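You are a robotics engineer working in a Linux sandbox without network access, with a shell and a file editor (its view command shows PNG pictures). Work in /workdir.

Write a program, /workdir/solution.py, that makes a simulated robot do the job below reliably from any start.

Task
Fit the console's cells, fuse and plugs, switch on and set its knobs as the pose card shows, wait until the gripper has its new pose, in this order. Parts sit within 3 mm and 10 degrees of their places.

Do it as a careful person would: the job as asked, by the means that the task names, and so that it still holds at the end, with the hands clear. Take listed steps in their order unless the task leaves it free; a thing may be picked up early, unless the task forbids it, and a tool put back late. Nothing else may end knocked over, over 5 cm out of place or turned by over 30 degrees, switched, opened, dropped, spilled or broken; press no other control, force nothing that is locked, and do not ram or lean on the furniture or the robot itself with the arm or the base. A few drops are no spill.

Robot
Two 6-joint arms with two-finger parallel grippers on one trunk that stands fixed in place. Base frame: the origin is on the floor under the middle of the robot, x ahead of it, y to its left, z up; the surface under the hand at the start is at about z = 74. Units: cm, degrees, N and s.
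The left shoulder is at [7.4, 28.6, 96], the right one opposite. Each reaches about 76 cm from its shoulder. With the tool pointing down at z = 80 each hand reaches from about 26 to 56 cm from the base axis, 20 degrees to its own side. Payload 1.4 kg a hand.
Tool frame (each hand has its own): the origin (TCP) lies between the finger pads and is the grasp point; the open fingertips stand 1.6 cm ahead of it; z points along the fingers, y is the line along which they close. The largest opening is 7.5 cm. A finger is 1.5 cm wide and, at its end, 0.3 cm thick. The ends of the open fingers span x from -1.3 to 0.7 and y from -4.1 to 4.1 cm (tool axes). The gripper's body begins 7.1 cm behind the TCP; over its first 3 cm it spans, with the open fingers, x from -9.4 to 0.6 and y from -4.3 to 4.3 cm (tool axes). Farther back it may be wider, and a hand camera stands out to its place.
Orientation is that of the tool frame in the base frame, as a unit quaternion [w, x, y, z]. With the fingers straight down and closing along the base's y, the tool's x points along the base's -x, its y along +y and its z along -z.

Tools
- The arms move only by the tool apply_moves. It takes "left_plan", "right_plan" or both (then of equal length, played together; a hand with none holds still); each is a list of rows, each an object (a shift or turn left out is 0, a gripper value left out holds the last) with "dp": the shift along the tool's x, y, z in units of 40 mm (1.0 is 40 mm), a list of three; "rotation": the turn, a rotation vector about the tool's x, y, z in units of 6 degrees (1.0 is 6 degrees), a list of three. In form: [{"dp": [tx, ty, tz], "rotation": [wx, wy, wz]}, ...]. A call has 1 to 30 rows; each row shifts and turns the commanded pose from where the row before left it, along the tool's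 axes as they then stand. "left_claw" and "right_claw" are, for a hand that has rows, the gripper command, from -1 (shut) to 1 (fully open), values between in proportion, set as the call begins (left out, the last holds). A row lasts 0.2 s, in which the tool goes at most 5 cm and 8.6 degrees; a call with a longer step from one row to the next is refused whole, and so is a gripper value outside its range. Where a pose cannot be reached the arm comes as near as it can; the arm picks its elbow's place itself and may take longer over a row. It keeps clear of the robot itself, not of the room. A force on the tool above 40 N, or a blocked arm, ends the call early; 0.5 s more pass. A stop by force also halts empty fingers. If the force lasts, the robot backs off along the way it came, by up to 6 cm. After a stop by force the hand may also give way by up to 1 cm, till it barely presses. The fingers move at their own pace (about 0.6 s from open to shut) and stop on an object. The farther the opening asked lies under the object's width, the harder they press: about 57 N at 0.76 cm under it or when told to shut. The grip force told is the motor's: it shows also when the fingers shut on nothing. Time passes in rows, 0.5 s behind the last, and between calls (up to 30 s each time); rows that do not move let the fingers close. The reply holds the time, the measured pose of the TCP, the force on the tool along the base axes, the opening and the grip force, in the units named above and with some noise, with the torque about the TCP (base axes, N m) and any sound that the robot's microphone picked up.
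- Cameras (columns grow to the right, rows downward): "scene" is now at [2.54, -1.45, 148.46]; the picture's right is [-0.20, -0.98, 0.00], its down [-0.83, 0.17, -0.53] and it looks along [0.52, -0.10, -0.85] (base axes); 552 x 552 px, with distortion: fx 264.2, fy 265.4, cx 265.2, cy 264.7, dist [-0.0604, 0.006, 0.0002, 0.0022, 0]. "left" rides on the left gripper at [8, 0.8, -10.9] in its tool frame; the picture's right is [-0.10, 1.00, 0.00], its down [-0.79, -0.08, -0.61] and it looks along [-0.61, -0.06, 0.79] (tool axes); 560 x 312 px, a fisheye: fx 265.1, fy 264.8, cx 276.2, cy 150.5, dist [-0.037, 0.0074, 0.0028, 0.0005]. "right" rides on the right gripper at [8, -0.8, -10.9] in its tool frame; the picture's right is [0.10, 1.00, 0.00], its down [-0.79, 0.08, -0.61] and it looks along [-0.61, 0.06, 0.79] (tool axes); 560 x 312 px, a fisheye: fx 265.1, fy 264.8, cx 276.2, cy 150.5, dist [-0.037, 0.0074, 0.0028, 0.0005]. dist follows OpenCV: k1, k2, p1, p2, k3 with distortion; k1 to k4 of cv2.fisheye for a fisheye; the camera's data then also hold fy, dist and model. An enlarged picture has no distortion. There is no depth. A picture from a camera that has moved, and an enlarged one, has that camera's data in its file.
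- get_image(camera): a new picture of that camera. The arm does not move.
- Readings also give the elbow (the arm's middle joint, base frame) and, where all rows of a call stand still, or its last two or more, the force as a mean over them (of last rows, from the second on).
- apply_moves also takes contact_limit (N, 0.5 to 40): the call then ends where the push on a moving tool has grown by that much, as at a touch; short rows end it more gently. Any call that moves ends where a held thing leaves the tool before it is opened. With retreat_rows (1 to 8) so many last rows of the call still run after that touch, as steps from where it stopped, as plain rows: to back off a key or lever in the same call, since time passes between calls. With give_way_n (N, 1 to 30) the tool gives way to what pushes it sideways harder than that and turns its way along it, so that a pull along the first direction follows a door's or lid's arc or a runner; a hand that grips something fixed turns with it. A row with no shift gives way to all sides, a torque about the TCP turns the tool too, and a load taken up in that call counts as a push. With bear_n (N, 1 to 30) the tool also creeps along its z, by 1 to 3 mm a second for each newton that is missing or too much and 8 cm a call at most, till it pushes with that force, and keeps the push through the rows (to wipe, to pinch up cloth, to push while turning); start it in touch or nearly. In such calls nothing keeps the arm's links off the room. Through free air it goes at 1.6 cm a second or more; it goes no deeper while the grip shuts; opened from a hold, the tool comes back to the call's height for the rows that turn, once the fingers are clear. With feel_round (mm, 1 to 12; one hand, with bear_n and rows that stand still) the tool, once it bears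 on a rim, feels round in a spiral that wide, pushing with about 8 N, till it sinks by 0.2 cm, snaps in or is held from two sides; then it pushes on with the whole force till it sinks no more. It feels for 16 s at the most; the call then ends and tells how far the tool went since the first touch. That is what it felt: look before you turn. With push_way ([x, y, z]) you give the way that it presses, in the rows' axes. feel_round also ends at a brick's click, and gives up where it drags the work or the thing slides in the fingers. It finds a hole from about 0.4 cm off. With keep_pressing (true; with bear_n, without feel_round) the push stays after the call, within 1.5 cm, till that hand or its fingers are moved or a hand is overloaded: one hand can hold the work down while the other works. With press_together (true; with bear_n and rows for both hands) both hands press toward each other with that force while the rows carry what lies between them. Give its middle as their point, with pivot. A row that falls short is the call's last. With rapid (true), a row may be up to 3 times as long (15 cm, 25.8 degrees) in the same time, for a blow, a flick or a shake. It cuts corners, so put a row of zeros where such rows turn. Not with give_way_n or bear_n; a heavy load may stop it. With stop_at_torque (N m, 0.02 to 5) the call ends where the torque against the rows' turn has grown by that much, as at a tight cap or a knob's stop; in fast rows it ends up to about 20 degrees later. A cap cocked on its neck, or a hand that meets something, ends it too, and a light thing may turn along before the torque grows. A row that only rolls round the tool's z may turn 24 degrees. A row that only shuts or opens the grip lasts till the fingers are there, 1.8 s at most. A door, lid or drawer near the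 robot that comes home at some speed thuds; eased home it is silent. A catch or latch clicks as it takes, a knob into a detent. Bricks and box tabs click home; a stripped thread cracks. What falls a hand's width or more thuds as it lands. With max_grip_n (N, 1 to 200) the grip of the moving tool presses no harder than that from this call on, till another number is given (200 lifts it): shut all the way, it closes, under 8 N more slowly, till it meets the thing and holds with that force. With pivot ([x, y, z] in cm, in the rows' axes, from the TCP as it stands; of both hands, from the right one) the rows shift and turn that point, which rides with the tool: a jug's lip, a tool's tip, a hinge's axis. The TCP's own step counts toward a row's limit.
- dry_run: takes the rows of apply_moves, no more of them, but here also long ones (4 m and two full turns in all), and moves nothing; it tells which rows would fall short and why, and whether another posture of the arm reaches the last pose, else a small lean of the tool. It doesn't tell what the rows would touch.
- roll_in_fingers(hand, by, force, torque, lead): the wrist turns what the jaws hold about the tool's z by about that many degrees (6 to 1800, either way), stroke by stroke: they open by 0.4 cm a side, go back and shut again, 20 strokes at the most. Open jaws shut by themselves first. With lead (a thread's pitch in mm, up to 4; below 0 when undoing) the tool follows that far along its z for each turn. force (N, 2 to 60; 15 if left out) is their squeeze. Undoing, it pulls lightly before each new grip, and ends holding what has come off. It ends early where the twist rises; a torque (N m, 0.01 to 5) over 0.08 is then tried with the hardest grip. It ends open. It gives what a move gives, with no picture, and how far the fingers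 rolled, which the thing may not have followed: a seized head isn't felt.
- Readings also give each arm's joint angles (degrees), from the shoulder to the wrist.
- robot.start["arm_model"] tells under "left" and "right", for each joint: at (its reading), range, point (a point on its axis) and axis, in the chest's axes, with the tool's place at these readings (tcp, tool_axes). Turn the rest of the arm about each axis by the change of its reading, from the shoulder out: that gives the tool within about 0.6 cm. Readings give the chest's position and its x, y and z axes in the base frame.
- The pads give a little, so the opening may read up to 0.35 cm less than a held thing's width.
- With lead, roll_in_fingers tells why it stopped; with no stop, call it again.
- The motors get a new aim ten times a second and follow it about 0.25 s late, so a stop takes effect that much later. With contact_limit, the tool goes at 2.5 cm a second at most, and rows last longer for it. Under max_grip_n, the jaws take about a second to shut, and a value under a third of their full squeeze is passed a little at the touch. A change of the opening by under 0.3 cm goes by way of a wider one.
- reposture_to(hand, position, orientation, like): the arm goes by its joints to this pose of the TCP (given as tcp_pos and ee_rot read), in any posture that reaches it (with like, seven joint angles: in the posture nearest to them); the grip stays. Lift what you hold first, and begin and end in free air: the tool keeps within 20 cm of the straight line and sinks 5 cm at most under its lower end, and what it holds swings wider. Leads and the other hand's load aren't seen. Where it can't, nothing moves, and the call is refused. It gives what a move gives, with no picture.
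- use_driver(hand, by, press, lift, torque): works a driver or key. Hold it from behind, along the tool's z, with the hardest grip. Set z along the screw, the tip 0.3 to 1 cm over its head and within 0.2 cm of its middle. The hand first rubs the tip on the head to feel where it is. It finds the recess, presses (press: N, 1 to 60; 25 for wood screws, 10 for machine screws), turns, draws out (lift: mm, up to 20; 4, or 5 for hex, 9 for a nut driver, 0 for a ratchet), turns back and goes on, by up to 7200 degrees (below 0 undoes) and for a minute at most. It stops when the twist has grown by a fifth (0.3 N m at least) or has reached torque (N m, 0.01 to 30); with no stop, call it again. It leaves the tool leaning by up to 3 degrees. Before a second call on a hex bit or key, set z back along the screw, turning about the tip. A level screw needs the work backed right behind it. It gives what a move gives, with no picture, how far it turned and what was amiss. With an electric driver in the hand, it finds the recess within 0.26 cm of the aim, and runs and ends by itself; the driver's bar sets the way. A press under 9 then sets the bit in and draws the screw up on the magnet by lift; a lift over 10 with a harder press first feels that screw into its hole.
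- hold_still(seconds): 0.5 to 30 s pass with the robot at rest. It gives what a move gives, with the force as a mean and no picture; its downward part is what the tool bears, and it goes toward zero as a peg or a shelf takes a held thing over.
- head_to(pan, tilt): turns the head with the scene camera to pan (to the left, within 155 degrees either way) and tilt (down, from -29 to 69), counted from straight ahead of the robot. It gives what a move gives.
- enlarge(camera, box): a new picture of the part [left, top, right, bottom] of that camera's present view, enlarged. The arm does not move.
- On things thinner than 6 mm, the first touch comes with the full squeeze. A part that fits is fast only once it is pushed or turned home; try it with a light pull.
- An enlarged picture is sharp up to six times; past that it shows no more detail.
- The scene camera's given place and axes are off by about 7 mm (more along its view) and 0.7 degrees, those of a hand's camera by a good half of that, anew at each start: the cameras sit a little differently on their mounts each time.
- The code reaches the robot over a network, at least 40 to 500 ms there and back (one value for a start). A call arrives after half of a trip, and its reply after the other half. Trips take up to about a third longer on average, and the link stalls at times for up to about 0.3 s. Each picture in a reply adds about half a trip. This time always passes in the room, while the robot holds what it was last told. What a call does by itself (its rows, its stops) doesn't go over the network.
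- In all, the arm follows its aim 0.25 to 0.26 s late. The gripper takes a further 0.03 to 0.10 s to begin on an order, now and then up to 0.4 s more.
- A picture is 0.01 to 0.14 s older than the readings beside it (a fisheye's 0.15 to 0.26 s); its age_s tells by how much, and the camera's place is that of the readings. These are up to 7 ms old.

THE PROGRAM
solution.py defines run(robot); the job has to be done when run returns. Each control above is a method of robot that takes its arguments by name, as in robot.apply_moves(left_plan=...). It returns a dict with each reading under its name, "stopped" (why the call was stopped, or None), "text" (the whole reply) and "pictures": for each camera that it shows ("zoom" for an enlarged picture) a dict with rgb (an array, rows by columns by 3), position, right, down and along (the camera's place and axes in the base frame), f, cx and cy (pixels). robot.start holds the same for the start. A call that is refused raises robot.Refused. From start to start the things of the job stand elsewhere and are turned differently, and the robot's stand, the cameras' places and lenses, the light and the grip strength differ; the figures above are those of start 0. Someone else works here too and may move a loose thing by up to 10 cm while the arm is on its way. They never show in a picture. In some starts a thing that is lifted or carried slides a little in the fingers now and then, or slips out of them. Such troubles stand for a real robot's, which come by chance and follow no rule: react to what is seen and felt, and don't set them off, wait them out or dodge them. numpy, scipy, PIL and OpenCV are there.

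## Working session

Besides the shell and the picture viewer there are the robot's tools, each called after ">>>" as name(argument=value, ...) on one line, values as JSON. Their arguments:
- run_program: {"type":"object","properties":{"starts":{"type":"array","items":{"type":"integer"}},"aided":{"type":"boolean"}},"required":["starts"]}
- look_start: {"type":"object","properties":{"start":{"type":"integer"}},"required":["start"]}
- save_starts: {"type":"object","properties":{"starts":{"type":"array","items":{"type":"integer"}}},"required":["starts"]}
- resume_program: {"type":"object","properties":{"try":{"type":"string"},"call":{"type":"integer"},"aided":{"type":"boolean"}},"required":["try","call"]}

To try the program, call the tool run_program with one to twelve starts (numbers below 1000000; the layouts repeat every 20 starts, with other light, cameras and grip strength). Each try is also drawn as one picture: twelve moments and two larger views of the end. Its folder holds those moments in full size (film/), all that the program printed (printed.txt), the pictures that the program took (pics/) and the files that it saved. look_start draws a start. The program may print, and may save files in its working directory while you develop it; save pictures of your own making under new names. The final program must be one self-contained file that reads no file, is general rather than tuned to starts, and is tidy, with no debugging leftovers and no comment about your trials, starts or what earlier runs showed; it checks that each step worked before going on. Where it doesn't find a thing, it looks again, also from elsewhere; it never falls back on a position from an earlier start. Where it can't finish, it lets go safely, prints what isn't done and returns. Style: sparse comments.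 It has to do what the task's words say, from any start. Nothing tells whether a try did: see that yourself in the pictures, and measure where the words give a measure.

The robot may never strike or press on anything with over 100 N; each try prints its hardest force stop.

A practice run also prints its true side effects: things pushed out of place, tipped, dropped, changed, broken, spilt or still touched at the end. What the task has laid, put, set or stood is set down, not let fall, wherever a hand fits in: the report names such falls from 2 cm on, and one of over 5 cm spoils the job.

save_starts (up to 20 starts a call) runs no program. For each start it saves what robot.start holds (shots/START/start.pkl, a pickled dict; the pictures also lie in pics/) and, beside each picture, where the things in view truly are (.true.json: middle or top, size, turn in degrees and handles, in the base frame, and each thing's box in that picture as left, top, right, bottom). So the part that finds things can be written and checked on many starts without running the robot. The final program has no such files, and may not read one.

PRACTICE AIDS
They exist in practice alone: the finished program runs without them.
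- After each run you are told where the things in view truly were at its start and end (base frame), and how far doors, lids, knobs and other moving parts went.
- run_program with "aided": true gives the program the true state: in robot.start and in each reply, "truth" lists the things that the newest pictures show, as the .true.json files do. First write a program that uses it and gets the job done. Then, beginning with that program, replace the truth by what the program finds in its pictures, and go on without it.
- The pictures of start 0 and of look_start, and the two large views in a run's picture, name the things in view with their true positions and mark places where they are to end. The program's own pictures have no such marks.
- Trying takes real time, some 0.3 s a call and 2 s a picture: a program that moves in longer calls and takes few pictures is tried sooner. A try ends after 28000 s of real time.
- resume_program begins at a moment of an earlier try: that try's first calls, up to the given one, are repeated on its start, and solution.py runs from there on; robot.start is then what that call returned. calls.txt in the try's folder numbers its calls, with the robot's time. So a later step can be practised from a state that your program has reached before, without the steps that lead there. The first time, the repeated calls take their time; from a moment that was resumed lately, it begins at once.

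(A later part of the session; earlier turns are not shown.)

>>> run_program(starts=[67,68,69,70,71,72,73,74,75,76,77,78])

```text
start 67: the program ran to its end; ended at 663 s after 580 calls; force stops 0; side effects: none; picture: runs/032_start67/film.png
truly, at the start (base frame, cm): console cell middle [39.3, -26.6, 76.0], turned -135.0 degrees; console cell middle [36.1, -23.4, 76.0], turned 45.0 degrees; console cell middle [32.9, -20.2, 76.0], turned -135.0 degrees; console cell middle [29.8, -17.0, 76.0], turned -135.0 degrees; console fuse middle [60.1, 10.6, 75.9], turned -135.0 degrees; red servo plug middle [53.1, -17.3, 76.4], turned -135.0 degrees; yellow servo plug middle [47.2, -23.3, 76.4], turned -135.0 degrees; green servo plug middle [56.1, -14.4, 76.4], turned -135.0 degrees; blue servo plug middle [50.1, -20.3, 76.4], turned -135.0 degrees; trainer arm middle [77.9, 5.5, 77.9], turned 45.0 degrees; console switch middle [38.0, -12.1, 78.7], turned to -12.0 degrees (shut -12.0, open 12.0); claw dial middle [41.9, -8.4, 79.4], turned to 54.0 degrees (shut 0.0, open 270.0); roll dial middle [46.2, -4.2, 79.4], turned to 135.0 degrees (shut 0.0, open 270.0); lift dial middle [50.4, 0.1, 79.4], turned to 0.0 degrees (shut 0.0, open 270.0); servo console middle [49.1, -6.0, 77.3], turned -135.0 degrees; blue wiping cloth middle [34.4, -46.8, 75.4], its own corners [[35.5, -63.6, 74.1], [49.1, -50.3, 74.1], [32.1, -31.7, 74.1], [20.5, -42.4, 74.1]], 45% lying open
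truly, at the end (base frame, cm): console cell middle [45.2, -17.6, 79.2], turned -135.0 degrees; console cell middle [42.8, -15.3, 79.2], turned -135.0 degrees; console cell middle [47.7, -10.5, 79.2], turned -135.0 degrees; console cell middle [50.0, -12.8, 79.2], turned -135.0 degrees; console fuse middle [58.0, 1.9, 79.3], turned -135.0 degrees; red servo plug middle [61.0, -0.6, 79.8], turned -135.0 degrees; yellow servo plug middle [58.6, -3.0, 79.8], turned -135.0 degrees; green servo plug middle [56.2, -5.5, 79.8], turned -135.0 degrees; blue servo plug middle [53.8, -7.9, 79.8], turned -135.0 degrees; trainer arm middle [77.9, 5.5, 77.9], turned 45.0 degrees; blue wiping cloth middle [34.4, -46.8, 75.4], its own corners [[35.5, -63.6, 74.1], [49.1, -50.3, 74.1], [32.1, -31.7, 74.1], [20.5, -42.4, 74.1]], 45% lying open; console switch middle [38.0, -12.1, 78.7], turned to 12.0 degrees (shut -12.0, open 12.0); claw dial middle [41.9, -8.4, 79.4], turned to 187.6 degrees (shut 0.0, open 270.0); pan dial middle [54.6, 4.3, 79.4], turned to 162.0 degrees (shut 0.0, open 270.0); lift dial middle [50.4, 0.1, 79.4], turned to 134.2 degrees (shut 0.0, open 270.0); roll dial middle [46.2, -4.2, 79.4], turned to 214.0 degrees (shut 0.0, open 270.0)
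truly, parts that move: console switch turns from -12 (shut) to 12 (open) degrees: -12 at the start, -12 to 12 on the way, 12 at the end; claw dial turns from 0 (shut) to 270 (open) degrees: 54 at the start, 53.4 to 187.6 on the way, 187.6 at the end; roll dial turns from 0 (shut) to 270 (open) degrees: 135 at the start, 135 to 214 on the way, 214 at the end; lift dial turns from 0 (shut) to 270 (open) degrees: 0 at the start, 0 to 134.3 on the way, 134.2 at the end; pan dial turns from 0 (shut) to 270 (open) degrees: 54 at the start, 54 to 162.1 on the way, 162 at the end
Done.

start 68: the program ran to its end; ended at 777 s after 637 calls; force stops 0; side effects: none; picture: runs/032_start68/film.png
truly, at the start (base frame, cm): console cell middle [39.3, -26.6, 76.0], turned -135.0 degrees; console cell middle [36.1, -23.4, 76.0], turned 45.0 degrees; console cell middle [32.9, -20.2, 76.0], turned -135.0 degrees; console cell middle [29.8, -17.0, 76.0], turned -135.0 degrees; console fuse middle [60.1, 10.6, 75.9], turned -135.0 degrees; red servo plug middle [53.1, -17.3, 76.4], turned -135.0 degrees; yellow servo plug middle [47.2, -23.3, 76.4], turned -135.0 degrees; green servo plug middle [56.1, -14.4, 76.4], turned -135.0 degrees; blue servo plug middle [50.1, -20.3, 76.4], turned -135.0 degrees; trainer arm middle [77.9, 5.5, 77.9], turned 45.0 degrees; console switch middle [38.0, -12.1, 78.7], turned to -12.0 degrees (shut -12.0, open 12.0); claw dial middle [41.9, -8.4, 79.4], turned to 54.0 degrees (shut 0.0, open 270.0); roll dial middle [46.2, -4.2, 79.4], turned to 135.0 degrees (shut 0.0, open 270.0); lift dial middle [50.4, 0.1, 79.4], turned to 0.0 degrees (shut 0.0, open 270.0); blue wiping cloth middle [34.4, -46.8, 75.4], its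 own corners [[35.5, -63.6, 74.1], [49.1, -50.3, 74.1], [32.1, -31.7, 74.1], [20.5, -42.4, 74.1]], 45% lying open; servo console middle [49.1, -6.0, 77.3], turned -135.0 degrees
truly, at the end (base frame, cm): console cell middle [45.2, -17.6, 79.2], turned -135.0 degrees; console cell middle [42.9, -15.3, 79.2], turned -135.0 degrees; console cell middle [47.7, -10.4, 79.2], turned -135.0 degrees; console cell middle [50.0, -12.8, 79.2], turned -135.0 degrees; console fuse middle [58.0, 1.9, 79.3], turned -135.0 degrees; red servo plug middle [61.0, -0.6, 79.8], turned -135.0 degrees; yellow servo plug middle [58.6, -3.0, 79.8], turned -136.0 degrees; green servo plug middle [56.2, -5.4, 79.8], turned -135.0 degrees; blue servo plug middle [53.8, -7.8, 79.8], turned -135.0 degrees; trainer arm middle [77.9, 5.5, 77.9], turned 45.0 degrees; blue wiping cloth middle [34.4, -46.8, 75.4], its own corners [[35.5, -63.6, 74.1], [49.1, -50.3, 74.1], [32.1, -31.7, 74.1], [20.5, -42.4, 74.1]], 45% lying open; console switch middle [38.0, -12.1, 78.7], turned to 12.0 degrees (shut -12.0, open 12.0); claw dial middle [41.9, -8.4, 79.4], turned to 188.0 degrees (shut 0.0, open 270.0); pan dial middle [54.7, 4.3, 79.4], turned to 161.0 degrees (shut 0.0, open 270.0); lift dial middle [50.4, 0.1, 79.4], turned to 135.4 degrees (shut 0.0, open 270.0); roll dial middle [46.2, -4.1, 79.4], turned to 215.6 degrees (shut 0.0, open 270.0)
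truly, parts that move: console switch turns from -12 (shut) to 12 (open) degrees: -12 at the start, -12 to 12 on the way, 12 at the end; claw dial turns from 0 (shut) to 270 (open) degrees: 54 at the start, 53.5 to 188 on the way, 188 at the end; roll dial turns from 0 (shut) to 270 (open) degrees: 135 at the start, 135 to 215.7 on the way, 215.6 at the end; lift dial turns from 0 (shut) to 270 (open) degrees: 0 at the start, 0 to 138.7 on the way, 135.4 at the end; pan dial turns from 0 (shut) to 270 (open) degrees: 54 at the start, 54 to 161 on the way, 161 at the end; trainer turntable turns from -68 (shut) to 68 (open) degrees: 40.5 at the start, 40.5 to 40.5 on the way, 40.5 at the end
Done.

start 69: the program ran to its end; ended at 700 s after 578 calls; force stops 0; side effects: none; picture: runs/032_start69/film.png
truly, at the start (base frame, cm): console cell middle [39.3, -26.6, 76.0], turned -135.0 degrees; console cell middle [36.1, -23.4, 76.0], turned 45.0 degrees; console cell middle [32.9, -20.2, 76.0], turned -135.0 degrees; console cell middle [29.8, -17.0, 76.0], turned -135.0 degrees; console fuse middle [60.1, 10.6, 75.9], turned -135.0 degrees; red servo plug middle [53.1, -17.3, 76.4], turned -135.0 degrees; yellow servo plug middle [47.2, -23.3, 76.4], turned -135.0 degrees; green servo plug middle [56.1, -14.4, 76.4], turned -135.0 degrees; blue servo plug middle [50.1, -20.3, 76.4], turned -135.0 degrees; trainer arm middle [77.9, 5.5, 77.9], turned 45.0 degrees; console switch middle [38.0, -12.1, 78.7], turned to -12.0 degrees (shut -12.0, open 12.0); claw dial middle [41.9, -8.4, 79.4], turned to 54.0 degrees (shut 0.0, open 270.0); roll dial middle [46.2, -4.2, 79.4], turned to 135.0 degrees (shut 0.0, open 270.0); lift dial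 middle [50.4, 0.1, 79.4], turned to 0.0 degrees (shut 0.0, open 270.0); blue wiping cloth middle [34.4, -46.8, 75.4], its own corners [[35.5, -63.6, 74.1], [49.1, -50.3, 74.1], [32.1, -31.7, 74.1], [20.5, -42.4, 74.1]], 45% lying open; servo console middle [49.1, -6.0, 77.3], turned -135.0 degrees
truly, at the end (base frame, cm): console cell middle [45.2, -17.6, 79.2], turned -135.0 degrees; console cell middle [42.9, -15.3, 79.2], turned -135.0 degrees; console cell middle [47.7, -10.5, 79.2], turned -135.0 degrees; console cell middle [50.0, -12.8, 79.2], turned -135.0 degrees; console fuse middle [58.0, 1.8, 79.3], turned -135.0 degrees; red servo plug middle [61.0, -0.7, 79.8], turned -135.0 degrees; yellow servo plug middle [58.6, -3.1, 79.8], turned -136.0 degrees; green servo plug middle [56.2, -5.5, 79.8], turned -134.0 degrees; blue servo plug middle [53.8, -7.9, 79.8], turned -134.0 degrees; trainer arm middle [77.9, 5.5, 77.9], turned 45.0 degrees; blue wiping cloth middle [34.4, -46.8, 75.4], its own corners [[35.5, -63.6, 74.1], [49.1, -50.3, 74.1], [32.1, -31.7, 74.1], [20.5, -42.4, 74.1]], 45% lying open; console switch middle [38.0, -12.1, 78.7], turned to 12.0 degrees (shut -12.0, open 12.0); claw dial middle [41.9, -8.4, 79.4], turned to 187.3 degrees (shut 0.0, open 270.0); pan dial middle [54.7, 4.3, 79.4], turned to 160.8 degrees (shut 0.0, open 270.0); lift dial middle [50.4, 0.1, 79.4], turned to 135.9 degrees (shut 0.0, open 270.0); roll dial middle [46.2, -4.2, 79.4], turned to 214.9 degrees (shut 0.0, open 270.0)
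truly, parts that move: console switch turns from -12 (shut) to 12 (open) degrees: -12 at the start, -12 to 12 on the way, 12 at the end; claw dial turns from 0 (shut) to 270 (open) degrees: 54 at the start, 53.3 to 187.3 on the way, 187.3 at the end; roll dial turns from 0 (shut) to 270 (open) degrees: 135 at the start, 135 to 214.9 on the way, 214.9 at the end; lift dial turns from 0 (shut) to 270 (open) degrees: 0 at the start, 0 to 135.9 on the way, 135.9 at the end; pan dial turns from 0 (shut) to 270 (open) degrees: 54 at the start, 53 to 160.8 on the way, 160.8 at the end
Done.

start 70: the program ran to its end; ended at 619 s after 550 calls; force stops 0; side effects: none; picture: runs/032_start70/film.png
truly, at the start (base frame, cm): console cell middle [39.3, -26.6, 76.0], turned -135.0 degrees; console cell middle [36.1, -23.4, 76.0], turned 45.0 degrees; console cell middle [32.9, -20.2, 76.0], turned -135.0 degrees; console cell middle [29.8, -17.0, 76.0], turned -135.0 degrees; console fuse middle [60.1, 10.6, 75.9], turned -135.0 degrees; red servo plug middle [53.1, -17.3, 76.4], turned -135.0 degrees; yellow servo plug middle [47.2, -23.3, 76.4], turned -135.0 degrees; green servo plug middle [56.1, -14.4, 76.4], turned -135.0 degrees; blue servo plug middle [50.1, -20.3, 76.4], turned -135.0 degrees; trainer arm middle [77.9, 5.5, 77.9], turned 45.0 degrees; console switch middle [38.0, -12.1, 78.7], turned to -12.0 degrees (shut -12.0, open 12.0); claw dial middle [41.9, -8.4, 79.4], turned to 54.0 degrees (shut 0.0, open 270.0); roll dial middle [46.2, -4.2, 79.4], turned to 135.0 degrees (shut 0.0, open 270.0); lift dial middle [50.4, 0.1, 79.4], turned to 0.0 degrees (shut 0.0, open 270.0); blue wiping cloth middle [34.4, -46.8, 75.4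], its own corners [[35.5, -63.6, 74.1], [49.1, -50.3, 74.1], [32.1, -31.7, 74.1], [20.5, -42.4, 74.1]], 45% lying open; servo console middle [49.1, -6.0, 77.3], turned -135.0 degrees
truly, at the end (base frame, cm): console cell middle [45.2, -17.6, 79.2], turned -135.0 degrees; console cell middle [42.8, -15.3, 79.2], turned -135.0 degrees; console cell middle [47.6, -10.5, 79.2], turned -135.0 degrees; console cell middle [50.0, -12.8, 79.2], turned -135.0 degrees; console fuse middle [58.0, 1.9, 79.3], turned -135.0 degrees; red servo plug middle [61.0, -0.7, 79.8], turned -135.0 degrees; yellow servo plug middle [58.6, -3.1, 79.8], turned -135.0 degrees; green servo plug middle [56.2, -5.5, 79.8], turned -135.0 degrees; blue servo plug middle [53.8, -7.9, 79.8], turned -135.0 degrees; trainer arm middle [77.9, 5.5, 77.9], turned 45.0 degrees; blue wiping cloth middle [34.4, -46.8, 75.4], its own corners [[35.5, -63.6, 74.1], [49.1, -50.3, 74.1], [32.1, -31.7, 74.1], [20.5, -42.4, 74.1]], 45% lying open; console switch middle [38.0, -12.1, 78.7], turned to 12.0 degrees (shut -12.0, open 12.0); claw dial middle [41.9, -8.4, 79.4], turned to 188.0 degrees (shut 0.0, open 270.0); pan dial middle [54.7, 4.3, 79.4], turned to 159.8 degrees (shut 0.0, open 270.0); lift dial middle [50.4, 0.1, 79.4], turned to 133.6 degrees (shut 0.0, open 270.0); roll dial middle [46.2, -4.2, 79.4], turned to 213.1 degrees (shut 0.0, open 270.0)
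truly, parts that move: console switch turns from -12 (shut) to 12 (open) degrees: -12 at the start, -12 to 12 on the way, 12 at the end; claw dial turns from 0 (shut) to 270 (open) degrees: 54 at the start, 53.9 to 188 on the way, 188 at the end; roll dial turns from 0 (shut) to 270 (open) degrees: 135 at the start, 135 to 213.2 on the way, 213.1 at the end; lift dial turns from 0 (shut) to 270 (open) degrees: 0 at the start, 0 to 133.6 on the way, 133.6 at the end; pan dial turns from 0 (shut) to 270 (open) degrees: 54 at the start, 54 to 159.9 on the way, 159.8 at the end
Done.

start 71: the program ran to its end; ended at 825 s after 562 calls; force stops 0; side effects: none; picture: runs/032_start71/film.png
truly, at the start (base frame, cm): console cell middle [39.3, -26.6, 76.0], turned -135.0 degrees; console cell middle [36.1, -23.4, 76.0], turned 45.0 degrees; console cell middle [32.9, -20.2, 76.0], turned -135.0 degrees; console cell middle [29.8, -17.0, 76.0], turned -135.0 degrees; console fuse middle [60.1, 10.6, 75.9], turned -135.0 degrees; red servo plug middle [53.1, -17.3, 76.4], turned -135.0 degrees; yellow servo plug middle [47.2, -23.3, 76.4], turned -135.0 degrees; green servo plug middle [56.1, -14.4, 76.4], turned -135.0 degrees; blue servo plug middle [50.1, -20.3, 76.4], turned -135.0 degrees; trainer arm middle [77.9, 5.5, 77.9], turned 45.0 degrees; claw dial middle [41.9, -8.4, 79.4], turned to 54.0 degrees (shut 0.0, open 270.0); console switch middle [38.0, -12.1, 78.7], turned to -12.0 degrees (shut -12.0, open 12.0); roll dial middle [46.2, -4.2, 79.4], turned to 135.0 degrees (shut 0.0, open 270.0); lift dial middle [50.4, 0.1, 79.4], turned to 0.0 degrees (shut 0.0, open 270.0); servo console middle [49.1, -6.0, 77.3], turned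 -135.0 degrees; pan dial middle [54.7, 4.3, 79.4], turned to 54.0 degrees (shut 0.0, open 270.0)
truly, at the end (base frame, cm): console cell middle [45.2, -17.6, 79.2], turned -135.0 degrees; console cell middle [42.9, -15.3, 79.2], turned -135.0 degrees; console cell middle [47.7, -10.5, 79.2], turned -135.0 degrees; console cell middle [50.0, -12.8, 79.2], turned -135.0 degrees; console fuse middle [58.0, 1.9, 79.3], turned -135.0 degrees; red servo plug middle [61.0, -0.7, 79.8], turned -135.0 degrees; yellow servo plug middle [58.6, -3.1, 79.8], turned -135.0 degrees; green servo plug middle [56.2, -5.5, 79.8], turned -135.0 degrees; blue servo plug middle [53.8, -7.9, 79.8], turned -134.0 degrees; trainer arm middle [77.9, 5.5, 77.9], turned 45.0 degrees; blue wiping cloth middle [34.4, -46.8, 75.4], its own corners [[35.5, -63.6, 74.1], [49.1, -50.3, 74.1], [32.1, -31.7, 74.1], [20.5, -42.4, 74.1]], 45% lying open; console switch middle [38.0, -12.1, 78.7], turned to 12.0 degrees (shut -12.0, open 12.0); claw dial middle [41.9, -8.4, 79.4], turned to 188.2 degrees (shut 0.0, open 270.0); pan dial middle [54.7, 4.3, 79.4], turned to 160.5 degrees (shut 0.0, open 270.0); lift dial middle [50.4, 0.1, 79.4], turned to 137.7 degrees (shut 0.0, open 270.0); roll dial middle [46.2, -4.2, 79.4], turned to 214.8 degrees (shut 0.0, open 270.0)
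truly, parts that move: claw dial turns from 0 (shut) to 270 (open) degrees: 54 at the start, 53.8 to 188.2 on the way, 188.2 at the end; console switch turns from -12 (shut) to 12 (open) degrees: -12 at the start, -12 to 12 on the way, 12 at the end; roll dial turns from 0 (shut) to 270 (open) degrees: 135 at the start, 135 to 214.9 on the way, 214.8 at the end; lift dial turns from 0 (shut) to 270 (open) degrees: 0 at the start, 0 to 137.7 on the way, 137.7 at the end; pan dial turns from 0 (shut) to 270 (open) degrees: 54 at the start, 53.6 to 160.6 on the way, 160.5 at the end
Done.

start 72: the program ran to its end; ended at 780 s after 562 calls; force stops 0; side effects: none; picture: runs/032_start72/film.png
truly, at the start (base frame, cm): console cell middle [39.3, -26.6, 76.0], turned -135.0 degrees; console cell middle [36.1, -23.4, 76.0], turned 45.0 degrees; console cell middle [32.9, -20.2, 76.0], turned -135.0 degrees; console cell middle [29.8, -17.0, 76.0], turned -135.0 degrees; console fuse middle [60.1, 10.6, 75.9], turned -135.0 degrees; red servo plug middle [53.1, -17.3, 76.4], turned -135.0 degrees; yellow servo plug middle [47.2, -23.3, 76.4], turned -135.0 degrees; green servo plug middle [56.1, -14.4, 76.4], turned -135.0 degrees; blue servo plug middle [50.1, -20.3, 76.4], turned -135.0 degrees; trainer arm middle [77.9, 5.5, 77.9], turned 45.0 degrees; console switch middle [38.0, -12.1, 78.7], turned to -12.0 degrees (shut -12.0, open 12.0); claw dial middle [41.9, -8.4, 79.4], turned to 54.0 degrees (shut 0.0, open 270.0); roll dial middle [46.2, -4.2, 79.4], turned to 135.0 degrees (shut 0.0, open 270.0); lift dial middle [50.4, 0.1, 79.4], turned to 0.0 degrees (shut 0.0, open 270.0); servo console middle [49.1, -6.0, 77.3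], turned -135.0 degrees; pan dial middle [54.7, 4.3, 79.4], turned to 54.0 degrees (shut 0.0, open 270.0)
truly, at the end (base frame, cm): console cell middle [45.2, -17.6, 79.2], turned -134.0 degrees; console cell middle [42.8, -15.3, 79.2], turned -134.0 degrees; console cell middle [47.6, -10.5, 79.2], turned -135.0 degrees; console cell middle [50.0, -12.8, 79.2], turned -135.0 degrees; console fuse middle [58.0, 1.9, 79.3], turned -135.0 degrees; red servo plug middle [61.0, -0.6, 79.8], turned -135.0 degrees; yellow servo plug middle [58.6, -3.0, 79.8], turned -135.0 degrees; green servo plug middle [56.2, -5.5, 79.8], turned -135.0 degrees; blue servo plug middle [53.8, -7.9, 79.8], turned -135.0 degrees; trainer arm middle [77.9, 5.5, 77.9], turned 45.0 degrees; blue wiping cloth middle [34.4, -46.8, 75.4], its own corners [[35.5, -63.6, 74.1], [49.1, -50.3, 74.1], [32.1, -31.7, 74.1], [20.5, -42.4, 74.1]], 45% lying open; console switch middle [38.0, -12.1, 78.7], turned to 12.0 degrees (shut -12.0, open 12.0); claw dial middle [41.9, -8.4, 79.4], turned to 189.0 degrees (shut 0.0, open 270.0); pan dial middle [54.6, 4.3, 79.4], turned to 160.7 degrees (shut 0.0, open 270.0); lift dial middle [50.4, 0.1, 79.4], turned to 133.4 degrees (shut 0.0, open 270.0); roll dial middle [46.2, -4.2, 79.4], turned to 215.2 degrees (shut 0.0, open 270.0)
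truly, parts that move: console switch turns from -12 (shut) to 12 (open) degrees: -12 at the start, -12 to 12 on the way, 12 at the end; claw dial turns from 0 (shut) to 270 (open) degrees: 54 at the start, 53.8 to 189 on the way, 189 at the end; roll dial turns from 0 (shut) to 270 (open) degrees: 135 at the start, 135 to 215.3 on the way, 215.2 at the end; lift dial turns from 0 (shut) to 270 (open) degrees: 0 at the start, 0 to 133.5 on the way, 133.4 at the end; pan dial turns from 0 (shut) to 270 (open) degrees: 54 at the start, 54 to 160.7 on the way, 160.7 at the end; trainer turntable turns from -68 (shut) to 68 (open) degrees: 40.5 at the start, 40.5 to 40.5 on the way, 40.5 at the end
Done.

start 73: the program ran to its end; ended at 609 s after 602 calls; force stops 0; side effects: none; picture: runs/032_start73/film.png
truly, at the start (base frame, cm): console cell middle [39.3, -26.6, 76.0], turned -135.0 degrees; console cell middle [36.1, -23.4, 76.0], turned 45.0 degrees; console cell middle [32.9, -20.2, 76.0], turned -135.0 degrees; console cell middle [29.8, -17.0, 76.0], turned -135.0 degrees; console fuse middle [60.1, 10.6, 75.9], turned -135.0 degrees; red servo plug middle [53.1, -17.3, 76.4], turned -135.0 degrees; yellow servo plug middle [47.2, -23.3, 76.4], turned -135.0 degrees; green servo plug middle [56.1, -14.4, 76.4], turned -135.0 degrees; blue servo plug middle [50.1, -20.3, 76.4], turned -135.0 degrees; trainer arm middle [77.9, 5.5, 77.9], turned 45.0 degrees; claw dial middle [41.9, -8.4, 79.4], turned to 54.0 degrees (shut 0.0, open 270.0); console switch middle [38.0, -12.1, 78.7], turned to -12.0 degrees (shut -12.0, open 12.0); roll dial middle [46.2, -4.2, 79.4], turned to 135.0 degrees (shut 0.0, open 270.0); lift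 dial middle [50.4, 0.1, 79.4], turned to 0.0 degrees (shut 0.0, open 270.0); servo console middle [49.1, -6.0, 77.3], turned -135.0 degrees; pan dial middle [54.7, 4.3, 79.4], turned to 54.0 degrees (shut 0.0, open 270.0)
truly, at the end (base frame, cm): console cell middle [45.2, -17.6, 79.2], turned -135.0 degrees; console cell middle [42.9, -15.3, 79.2], turned -135.0 degrees; console cell middle [47.7, -10.5, 79.2], turned -135.0 degrees; console cell middle [50.0, -12.8, 79.2], turned -135.0 degrees; console fuse middle [58.0, 1.9, 79.3], turned -135.0 degrees; red servo plug middle [61.0, -0.6, 79.8], turned -135.0 degrees; yellow servo plug middle [58.6, -3.0, 79.8], turned -135.0 degrees; green servo plug middle [56.2, -5.5, 79.8], turned -135.0 degrees; blue servo plug middle [53.8, -7.9, 79.8], turned -134.0 degrees; trainer arm middle [77.9, 5.5, 77.9], turned 45.0 degrees; blue wiping cloth middle [34.4, -46.8, 75.4], its own corners [[35.5, -63.6, 74.1], [49.1, -50.3, 74.1], [32.1, -31.7, 74.1], [20.5, -42.4, 74.1]], 45% lying open; console switch middle [38.0, -12.1, 78.7], turned to 12.0 degrees (shut -12.0, open 12.0); claw dial middle [41.9, -8.4, 79.4], turned to 188.6 degrees (shut 0.0, open 270.0); pan dial middle [54.7, 4.3, 79.4], turned to 161.5 degrees (shut 0.0, open 270.0); lift dial middle [50.4, 0.1, 79.4], turned to 133.6 degrees (shut 0.0, open 270.0); roll dial middle [46.2, -4.2, 79.4], turned to 214.6 degrees (shut 0.0, open 270.0)
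truly, parts that move: claw dial turns from 0 (shut) to 270 (open) degrees: 54 at the start, 54 to 188.6 on the way, 188.6 at the end; console switch turns from -12 (shut) to 12 (open) degrees: -12 at the start, -12 to 12 on the way, 12 at the end; roll dial turns from 0 (shut) to 270 (open) degrees: 135 at the start, 135 to 214.7 on the way, 214.6 at the end; lift dial turns from 0 (shut) to 270 (open) degrees: 0 at the start, 0 to 133.7 on the way, 133.6 at the end; pan dial turns from 0 (shut) to 270 (open) degrees: 54 at the start, 54 to 161.6 on the way, 161.5 at the end
Done.

start 74: the program ran to its end; ended at 673 s after 584 calls; force stops 0; side effects: none; picture: runs/032_start74/film.png
truly, at the start (base frame, cm): console cell middle [39.3, -26.6, 76.0], turned -135.0 degrees; console cell middle [36.1, -23.4, 76.0], turned 45.0 degrees; console cell middle [32.9, -20.2, 76.0], turned -135.0 degrees; console cell middle [29.8, -17.0, 76.0], turned -135.0 degrees; console fuse middle [60.1, 10.6, 75.9], turned -135.0 degrees; red servo plug middle [53.1, -17.3, 76.4], turned -135.0 degrees; yellow servo plug middle [47.2, -23.3, 76.4], turned -135.0 degrees; green servo plug middle [56.1, -14.4, 76.4], turned -135.0 degrees; blue servo plug middle [50.1, -20.3, 76.4], turned -135.0 degrees; trainer arm middle [77.9, 5.5, 77.9], turned 45.0 degrees; claw dial middle [41.9, -8.4, 79.4], turned to 54.0 degrees (shut 0.0, open 270.0); console switch middle [38.0, -12.1, 78.7], turned to -12.0 degrees (shut -12.0, open 12.0); roll dial middle [46.2, -4.2, 79.4], turned to 135.0 degrees (shut 0.0, open 270.0); lift dial middle [50.4, 0.1, 79.4], turned to 0.0 degrees (shut 0.0, open 270.0); servo console middle [49.1, -6.0, 77.3], turned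 -135.0 degrees; pan dial middle [54.7, 4.3, 79.4], turned to 54.0 degrees (shut 0.0, open 270.0)
truly, at the end (base frame, cm): console cell middle [45.2, -17.6, 79.2], turned -135.0 degrees; console cell middle [42.9, -15.3, 79.2], turned -135.0 degrees; console cell middle [47.7, -10.5, 79.2], turned -134.0 degrees; console cell middle [50.0, -12.8, 79.2], turned -135.0 degrees; console fuse middle [58.0, 1.8, 79.3], turned -135.0 degrees; red servo plug middle [61.0, -0.7, 79.8], turned -135.0 degrees; yellow servo plug middle [58.6, -3.1, 79.8], turned -135.0 degrees; green servo plug middle [56.2, -5.5, 79.8], turned -135.0 degrees; blue servo plug middle [53.8, -7.9, 79.8], turned -134.0 degrees; trainer arm middle [77.9, 5.5, 77.9], turned 45.0 degrees; blue wiping cloth middle [34.4, -46.8, 75.4], its own corners [[35.5, -63.6, 74.1], [49.1, -50.3, 74.1], [32.1, -31.7, 74.1], [20.5, -42.4, 74.1]], 45% lying open; console switch middle [38.0, -12.1, 78.7], turned to 12.0 degrees (shut -12.0, open 12.0); claw dial middle [41.9, -8.4, 79.4], turned to 188.8 degrees (shut 0.0, open 270.0); pan dial middle [54.7, 4.3, 79.4], turned to 160.8 degrees (shut 0.0, open 270.0); lift dial middle [50.4, 0.1, 79.4], turned to 133.4 degrees (shut 0.0, open 270.0); roll dial middle [46.2, -4.2, 79.4], turned to 214.2 degrees (shut 0.0, open 270.0)
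truly, parts that move: claw dial turns from 0 (shut) to 270 (open) degrees: 54 at the start, 53.8 to 188.8 on the way, 188.8 at the end; console switch turns from -12 (shut) to 12 (open) degrees: -12 at the start, -12 to 12 on the way, 12 at the end; roll dial turns from 0 (shut) to 270 (open) degrees: 135 at the start, 135 to 214.3 on the way, 214.2 at the end; lift dial turns from 0 (shut) to 270 (open) degrees: 0 at the start, 0 to 133.4 on the way, 133.4 at the end; pan dial turns from 0 (shut) to 270 (open) degrees: 54 at the start, 53.1 to 160.8 on the way, 160.8 at the end
Done.

start 75: the program ran to its end; ended at 658 s after 578 calls; force stops 0; side effects: none; picture: runs/032_start75/film.png
truly, at the start (base frame, cm): console cell middle [39.3, -26.6, 76.0], turned -135.0 degrees; console cell middle [36.1, -23.4, 76.0], turned 45.0 degrees; console cell middle [32.9, -20.2, 76.0], turned -135.0 degrees; console cell middle [29.8, -17.0, 76.0], turned -135.0 degrees; console fuse middle [60.1, 10.6, 75.9], turned -135.0 degrees; red servo plug middle [53.1, -17.3, 76.4], turned -135.0 degrees; yellow servo plug middle [47.2, -23.3, 76.4], turned -135.0 degrees; green servo plug middle [56.1, -14.4, 76.4], turned -135.0 degrees; blue servo plug middle [50.1, -20.3, 76.4], turned -135.0 degrees; trainer arm middle [77.9, 5.5, 77.9], turned 45.0 degrees; console switch middle [38.0, -12.1, 78.7], turned to -12.0 degrees (shut -12.0, open 12.0); claw dial middle [41.9, -8.4, 79.4], turned to 54.0 degrees (shut 0.0, open 270.0); roll dial middle [46.2, -4.2, 79.4], turned to 135.0 degrees (shut 0.0, open 270.0); lift dial middle [50.4, 0.1, 79.4], turned to 0.0 degrees (shut 0.0, open 270.0); servo console middle [49.1, -6.0, 77.3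], turned -135.0 degrees; blue wiping cloth middle [34.4, -46.8, 75.4], its own corners [[35.5, -63.6, 74.1], [49.1, -50.3, 74.1], [32.1, -31.7, 74.1], [20.5, -42.4, 74.1]], 45% lying open
truly, at the end (base frame, cm): console cell middle [45.2, -17.6, 79.2], turned -135.0 degrees; console cell middle [42.9, -15.3, 79.2], turned -134.0 degrees; console cell middle [47.7, -10.5, 79.2], turned -135.0 degrees; console cell middle [50.0, -12.8, 79.2], turned -135.0 degrees; console fuse middle [58.0, 1.8, 79.3], turned -135.0 degrees; red servo plug middle [61.0, -0.7, 79.8], turned -135.0 degrees; yellow servo plug middle [58.6, -3.1, 79.8], turned -136.0 degrees; green servo plug middle [56.2, -5.5, 79.8], turned -135.0 degrees; blue servo plug middle [53.8, -7.9, 79.8], turned -134.0 degrees; trainer arm middle [77.9, 5.5, 77.9], turned 45.0 degrees; blue wiping cloth middle [34.4, -46.8, 75.4], its own corners [[35.5, -63.6, 74.1], [49.1, -50.3, 74.1], [32.1, -31.7, 74.1], [20.5, -42.4, 74.1]], 45% lying open; console switch middle [38.0, -12.1, 78.7], turned to 12.0 degrees (shut -12.0, open 12.0); claw dial middle [41.9, -8.4, 79.4], turned to 189.3 degrees (shut 0.0, open 270.0); pan dial middle [54.7, 4.3, 79.4], turned to 161.0 degrees (shut 0.0, open 270.0); lift dial middle [50.4, 0.1, 79.4], turned to 134.7 degrees (shut 0.0, open 270.0); roll dial middle [46.2, -4.2, 79.4], turned to 214.9 degrees (shut 0.0, open 270.0)
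truly, parts that move: console switch turns from -12 (shut) to 12 (open) degrees: -12 at the start, -12 to 12 on the way, 12 at the end; claw dial turns from 0 (shut) to 270 (open) degrees: 54 at the start, 54 to 189.3 on the way, 189.3 at the end; roll dial turns from 0 (shut) to 270 (open) degrees: 135 at the start, 135 to 214.9 on the way, 214.9 at the end; lift dial turns from 0 (shut) to 270 (open) degrees: 0 at the start, 0 to 134.7 on the way, 134.7 at the end; pan dial turns from 0 (shut) to 270 (open) degrees: 54 at the start, 54 to 161.1 on the way, 161 at the end
Done.

start 76: the program ran to its end; ended at 606 s after 576 calls; force stops 0; side effects: none; picture: runs/032_start76/film.png
truly, at the start (base frame, cm): console cell middle [39.3, -26.6, 76.0], turned -135.0 degrees; console cell middle [36.1, -23.4, 76.0], turned 45.0 degrees; console cell middle [32.9, -20.2, 76.0], turned -135.0 degrees; console cell middle [29.8, -17.0, 76.0], turned -135.0 degrees; console fuse middle [60.1, 10.6, 75.9], turned -135.0 degrees; red servo plug middle [53.1, -17.3, 76.4], turned -135.0 degrees; yellow servo plug middle [47.2, -23.3, 76.4], turned -135.0 degrees; green servo plug middle [56.1, -14.4, 76.4], turned -135.0 degrees; blue servo plug middle [50.1, -20.3, 76.4], turned -135.0 degrees; trainer arm middle [77.9, 5.5, 77.9], turned 45.0 degrees; console switch middle [38.0, -12.1, 78.7], turned to -12.0 degrees (shut -12.0, open 12.0); claw dial middle [41.9, -8.4, 79.4], turned to 54.0 degrees (shut 0.0, open 270.0); roll dial middle [46.2, -4.2, 79.4], turned to 135.0 degrees (shut 0.0, open 270.0); lift dial middle [50.4, 0.1, 79.4], turned to 0.0 degrees (shut 0.0, open 270.0); blue wiping cloth middle [34.4, -46.8, 75.4],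 its own corners [[35.5, -63.6, 74.1], [49.1, -50.3, 74.1], [32.1, -31.7, 74.1], [20.5, -42.4, 74.1]], 45% lying open; servo console middle [49.1, -6.0, 77.3], turned -135.0 degrees
truly, at the end (base frame, cm): console cell middle [45.2, -17.6, 79.2], turned -135.0 degrees; console cell middle [42.9, -15.3, 79.2], turned -135.0 degrees; console cell middle [47.7, -10.5, 79.2], turned -135.0 degrees; console cell middle [50.0, -12.8, 79.2], turned -135.0 degrees; console fuse middle [58.0, 1.8, 79.3], turned -135.0 degrees; red servo plug middle [61.0, -0.6, 79.8], turned -135.0 degrees; yellow servo plug middle [58.6, -3.0, 79.8], turned -136.0 degrees; green servo plug middle [56.2, -5.4, 79.8], turned -135.0 degrees; blue servo plug middle [53.8, -7.8, 79.8], turned -134.0 degrees; trainer arm middle [77.9, 5.5, 77.9], turned 45.0 degrees; blue wiping cloth middle [34.4, -46.8, 75.4], its own corners [[35.5, -63.6, 74.1], [49.1, -50.3, 74.1], [32.1, -31.7, 74.1], [20.5, -42.4, 74.1]], 45% lying open; console switch middle [38.0, -12.1, 78.7], turned to 12.0 degrees (shut -12.0, open 12.0); claw dial middle [41.9, -8.4, 79.4], turned to 188.2 degrees (shut 0.0, open 270.0); pan dial middle [54.7, 4.3, 79.4], turned to 160.7 degrees (shut 0.0, open 270.0); lift dial middle [50.4, 0.1, 79.4], turned to 135.6 degrees (shut 0.0, open 270.0); roll dial middle [46.2, -4.2, 79.4], turned to 214.4 degrees (shut 0.0, open 270.0)
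truly, parts that move: console switch turns from -12 (shut) to 12 (open) degrees: -12 at the start, -12 to 12 on the way, 12 at the end; claw dial turns from 0 (shut) to 270 (open) degrees: 54 at the start, 53.8 to 188.3 on the way, 188.2 at the end; roll dial turns from 0 (shut) to 270 (open) degrees: 135 at the start, 135 to 214.5 on the way, 214.4 at the end; lift dial turns from 0 (shut) to 270 (open) degrees: 0 at the start, 0 to 135.6 on the way, 135.6 at the end; pan dial turns from 0 (shut) to 270 (open) degrees: 54 at the start, 54 to 160.7 on the way, 160.7 at the end
Done.

start 77: the program ran to its end; ended at 580 s after 568 calls; force stops 0; side effects: none; picture: runs/032_start77/film.png
truly, at the start (base frame, cm): console cell middle [39.3, -26.6, 76.0], turned -135.0 degrees; console cell middle [36.1, -23.4, 76.0], turned 45.0 degrees; console cell middle [32.9, -20.2, 76.0], turned -135.0 degrees; console cell middle [29.8, -17.0, 76.0], turned -135.0 degrees; console fuse middle [60.1, 10.6, 75.9], turned -135.0 degrees; red servo plug middle [53.1, -17.3, 76.4], turned -135.0 degrees; yellow servo plug middle [47.2, -23.3, 76.4], turned -135.0 degrees; green servo plug middle [56.1, -14.4, 76.4], turned -135.0 degrees; blue servo plug middle [50.1, -20.3, 76.4], turned -135.0 degrees; trainer arm middle [77.9, 5.5, 77.9], turned 45.0 degrees; console switch middle [38.0, -12.1, 78.7], turned to -12.0 degrees (shut -12.0, open 12.0); claw dial middle [41.9, -8.4, 79.4], turned to 54.0 degrees (shut 0.0, open 270.0); roll dial middle [46.2, -4.2, 79.4], turned to 135.0 degrees (shut 0.0, open 270.0); lift dial middle [50.4, 0.1, 79.4], turned to 0.0 degrees (shut 0.0, open 270.0); blue wiping cloth middle [34.4, -46.8, 75.4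], its own corners [[35.5, -63.6, 74.1], [49.1, -50.3, 74.1], [32.1, -31.7, 74.1], [20.5, -42.4, 74.1]], 45% lying open; servo console middle [49.1, -6.0, 77.3], turned -135.0 degrees
truly, at the end (base frame, cm): console cell middle [45.2, -17.6, 79.2], turned -135.0 degrees; console cell middle [42.9, -15.3, 79.2], turned -135.0 degrees; console cell middle [47.7, -10.5, 79.2], turned -135.0 degrees; console cell middle [50.0, -12.8, 79.2], turned -135.0 degrees; console fuse middle [58.0, 1.9, 79.3], turned -135.0 degrees; red servo plug middle [61.0, -0.6, 79.8], turned -135.0 degrees; yellow servo plug middle [58.6, -3.1, 79.8], turned -135.0 degrees; green servo plug middle [56.2, -5.5, 79.8], turned -135.0 degrees; blue servo plug middle [53.8, -7.9, 79.8], turned -134.0 degrees; trainer arm middle [77.9, 5.5, 77.9], turned 45.0 degrees; blue wiping cloth middle [34.4, -46.8, 75.4], its own corners [[35.5, -63.6, 74.1], [49.1, -50.3, 74.1], [32.1, -31.7, 74.1], [20.5, -42.4, 74.1]], 45% lying open; console switch middle [38.0, -12.1, 78.7], turned to 12.0 degrees (shut -12.0, open 12.0); claw dial middle [41.9, -8.4, 79.4], turned to 188.9 degrees (shut 0.0, open 270.0); pan dial middle [54.7, 4.3, 79.4], turned to 161.4 degrees (shut 0.0, open 270.0); lift dial middle [50.4, 0.1, 79.4], turned to 134.1 degrees (shut 0.0, open 270.0); roll dial middle [46.2, -4.2, 79.4], turned to 214.8 degrees (shut 0.0, open 270.0)
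truly, parts that move: console switch turns from -12 (shut) to 12 (open) degrees: -12 at the start, -12 to 12 on the way, 12 at the end; claw dial turns from 0 (shut) to 270 (open) degrees: 54 at the start, 54 to 188.9 on the way, 188.9 at the end; roll dial turns from 0 (shut) to 270 (open) degrees: 135 at the start, 135 to 214.9 on the way, 214.8 at the end; lift dial turns from 0 (shut) to 270 (open) degrees: 0 at the start, 0 to 134.1 on the way, 134.1 at the end; pan dial turns from 0 (shut) to 270 (open) degrees: 54 at the start, 53.8 to 161.4 on the way, 161.4 at the end
Done.

start 78: the program ran to its end; ended at 772 s after 554 calls; force stops 0; side effects: none; picture: runs/032_start78/film.png
truly, at the start (base frame, cm): console cell middle [39.3, -26.6, 76.0], turned -135.0 degrees; console cell middle [36.1, -23.4, 76.0], turned 45.0 degrees; console cell middle [32.9, -20.2, 76.0], turned -135.0 degrees; console cell middle [29.8, -17.0, 76.0], turned -135.0 degrees; console fuse middle [60.1, 10.6, 75.9], turned -135.0 degrees; red servo plug middle [53.1, -17.3, 76.4], turned -135.0 degrees; yellow servo plug middle [47.2, -23.3, 76.4], turned -135.0 degrees; green servo plug middle [56.1, -14.4, 76.4], turned -135.0 degrees; blue servo plug middle [50.1, -20.3, 76.4], turned -135.0 degrees; trainer arm middle [77.9, 5.5, 77.9], turned 45.0 degrees; claw dial middle [41.9, -8.4, 79.4], turned to 54.0 degrees (shut 0.0, open 270.0); console switch middle [38.0, -12.1, 78.7], turned to -12.0 degrees (shut -12.0, open 12.0); roll dial middle [46.2, -4.2, 79.4], turned to 135.0 degrees (shut 0.0, open 270.0); lift dial middle [50.4, 0.1, 79.4], turned to 0.0 degrees (shut 0.0, open 270.0); servo console middle [49.1, -6.0, 77.3],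 turned -135.0 degrees; pan dial middle [54.7, 4.3, 79.4], turned to 54.0 degrees (shut 0.0, open 270.0)
truly, at the end (base frame, cm): console cell middle [45.2, -17.6, 79.2], turned -135.0 degrees; console cell middle [42.9, -15.3, 79.2], turned -135.0 degrees; console cell middle [47.7, -10.5, 79.2], turned -135.0 degrees; console cell middle [50.0, -12.8, 79.2], turned -135.0 degrees; console fuse middle [58.0, 1.8, 79.3], turned -135.0 degrees; red servo plug middle [61.0, -0.7, 79.8], turned -135.0 degrees; yellow servo plug middle [58.6, -3.0, 79.8], turned -135.0 degrees; green servo plug middle [56.2, -5.5, 79.8], turned -135.0 degrees; blue servo plug middle [53.8, -7.9, 79.8], turned -135.0 degrees; trainer arm middle [77.9, 5.5, 77.9], turned 45.0 degrees; blue wiping cloth middle [34.4, -46.8, 75.4], its own corners [[35.5, -63.6, 74.1], [49.1, -50.3, 74.1], [32.1, -31.7, 74.1], [20.5, -42.4, 74.1]], 45% lying open; console switch middle [38.0, -12.1, 78.7], turned to 12.0 degrees (shut -12.0, open 12.0); claw dial middle [41.9, -8.4, 79.4], turned to 188.5 degrees (shut 0.0, open 270.0); pan dial middle [54.7, 4.3, 79.4], turned to 160.3 degrees (shut 0.0, open 270.0); lift dial middle [50.4, 0.1, 79.4], turned to 137.4 degrees (shut 0.0, open 270.0); roll dial middle [46.2, -4.2, 79.4], turned to 215.2 degrees (shut 0.0, open 270.0)
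truly, parts that move: claw dial turns from 0 (shut) to 270 (open) degrees: 54 at the start, 54 to 188.5 on the way, 188.5 at the end; console switch turns from -12 (shut) to 12 (open) degrees: -12 at the start, -12 to 12 on the way, 12 at the end; roll dial turns from 0 (shut) to 270 (open) degrees: 135 at the start, 135 to 215.3 on the way, 215.2 at the end; lift dial turns from 0 (shut) to 270 (open) degrees: 0 at the start, 0 to 137.4 on the way, 137.4 at the end; pan dial turns from 0 (shut) to 270 (open) degrees: 54 at the start, 54 to 160.4 on the way, 160.3 at the end
Done.
```

```bash
cd /workdir && md5sum solution.py keep/final_v7.py && cat runs/032_start*/printed.txt | sort | uniq -c && ls runs/032_start72/film && python3 - <<'E'
import glob,cv2,numpy as np
ims=[]
for s in range(67,79):
    f=sorted(glob.glob('/workdir/runs/032_start%d/pics/*_zoom.png'%s))
    im=cv2.resize(cv2.imread(f[-1]),(400,400),interpolation=cv2.INTER_AREA)
    cv2.putText(im,'%d end'%s,(4,18),0,.6,(255,0,255),2);ims.append(im)
cv2.imwrite('/workdir/pics/m.png',np.vstack([np.hstack(ims[i:i+4]) for i in (0,4,8)]))
E
```

```text
fc1b319113efe1643cd8db13a3695c8f  solution.py
fc1b319113efe1643cd8db13a3695c8f  keep/final_v7.py
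     12 Done.
00_0s.png
01_31s.png
02_60s.png
03_97s.png
04_139s.png
05_173s.png
06_245s.png
07_312s.png
08_441s.png
09_610s.png
10_677s.png
11_780s.png
```

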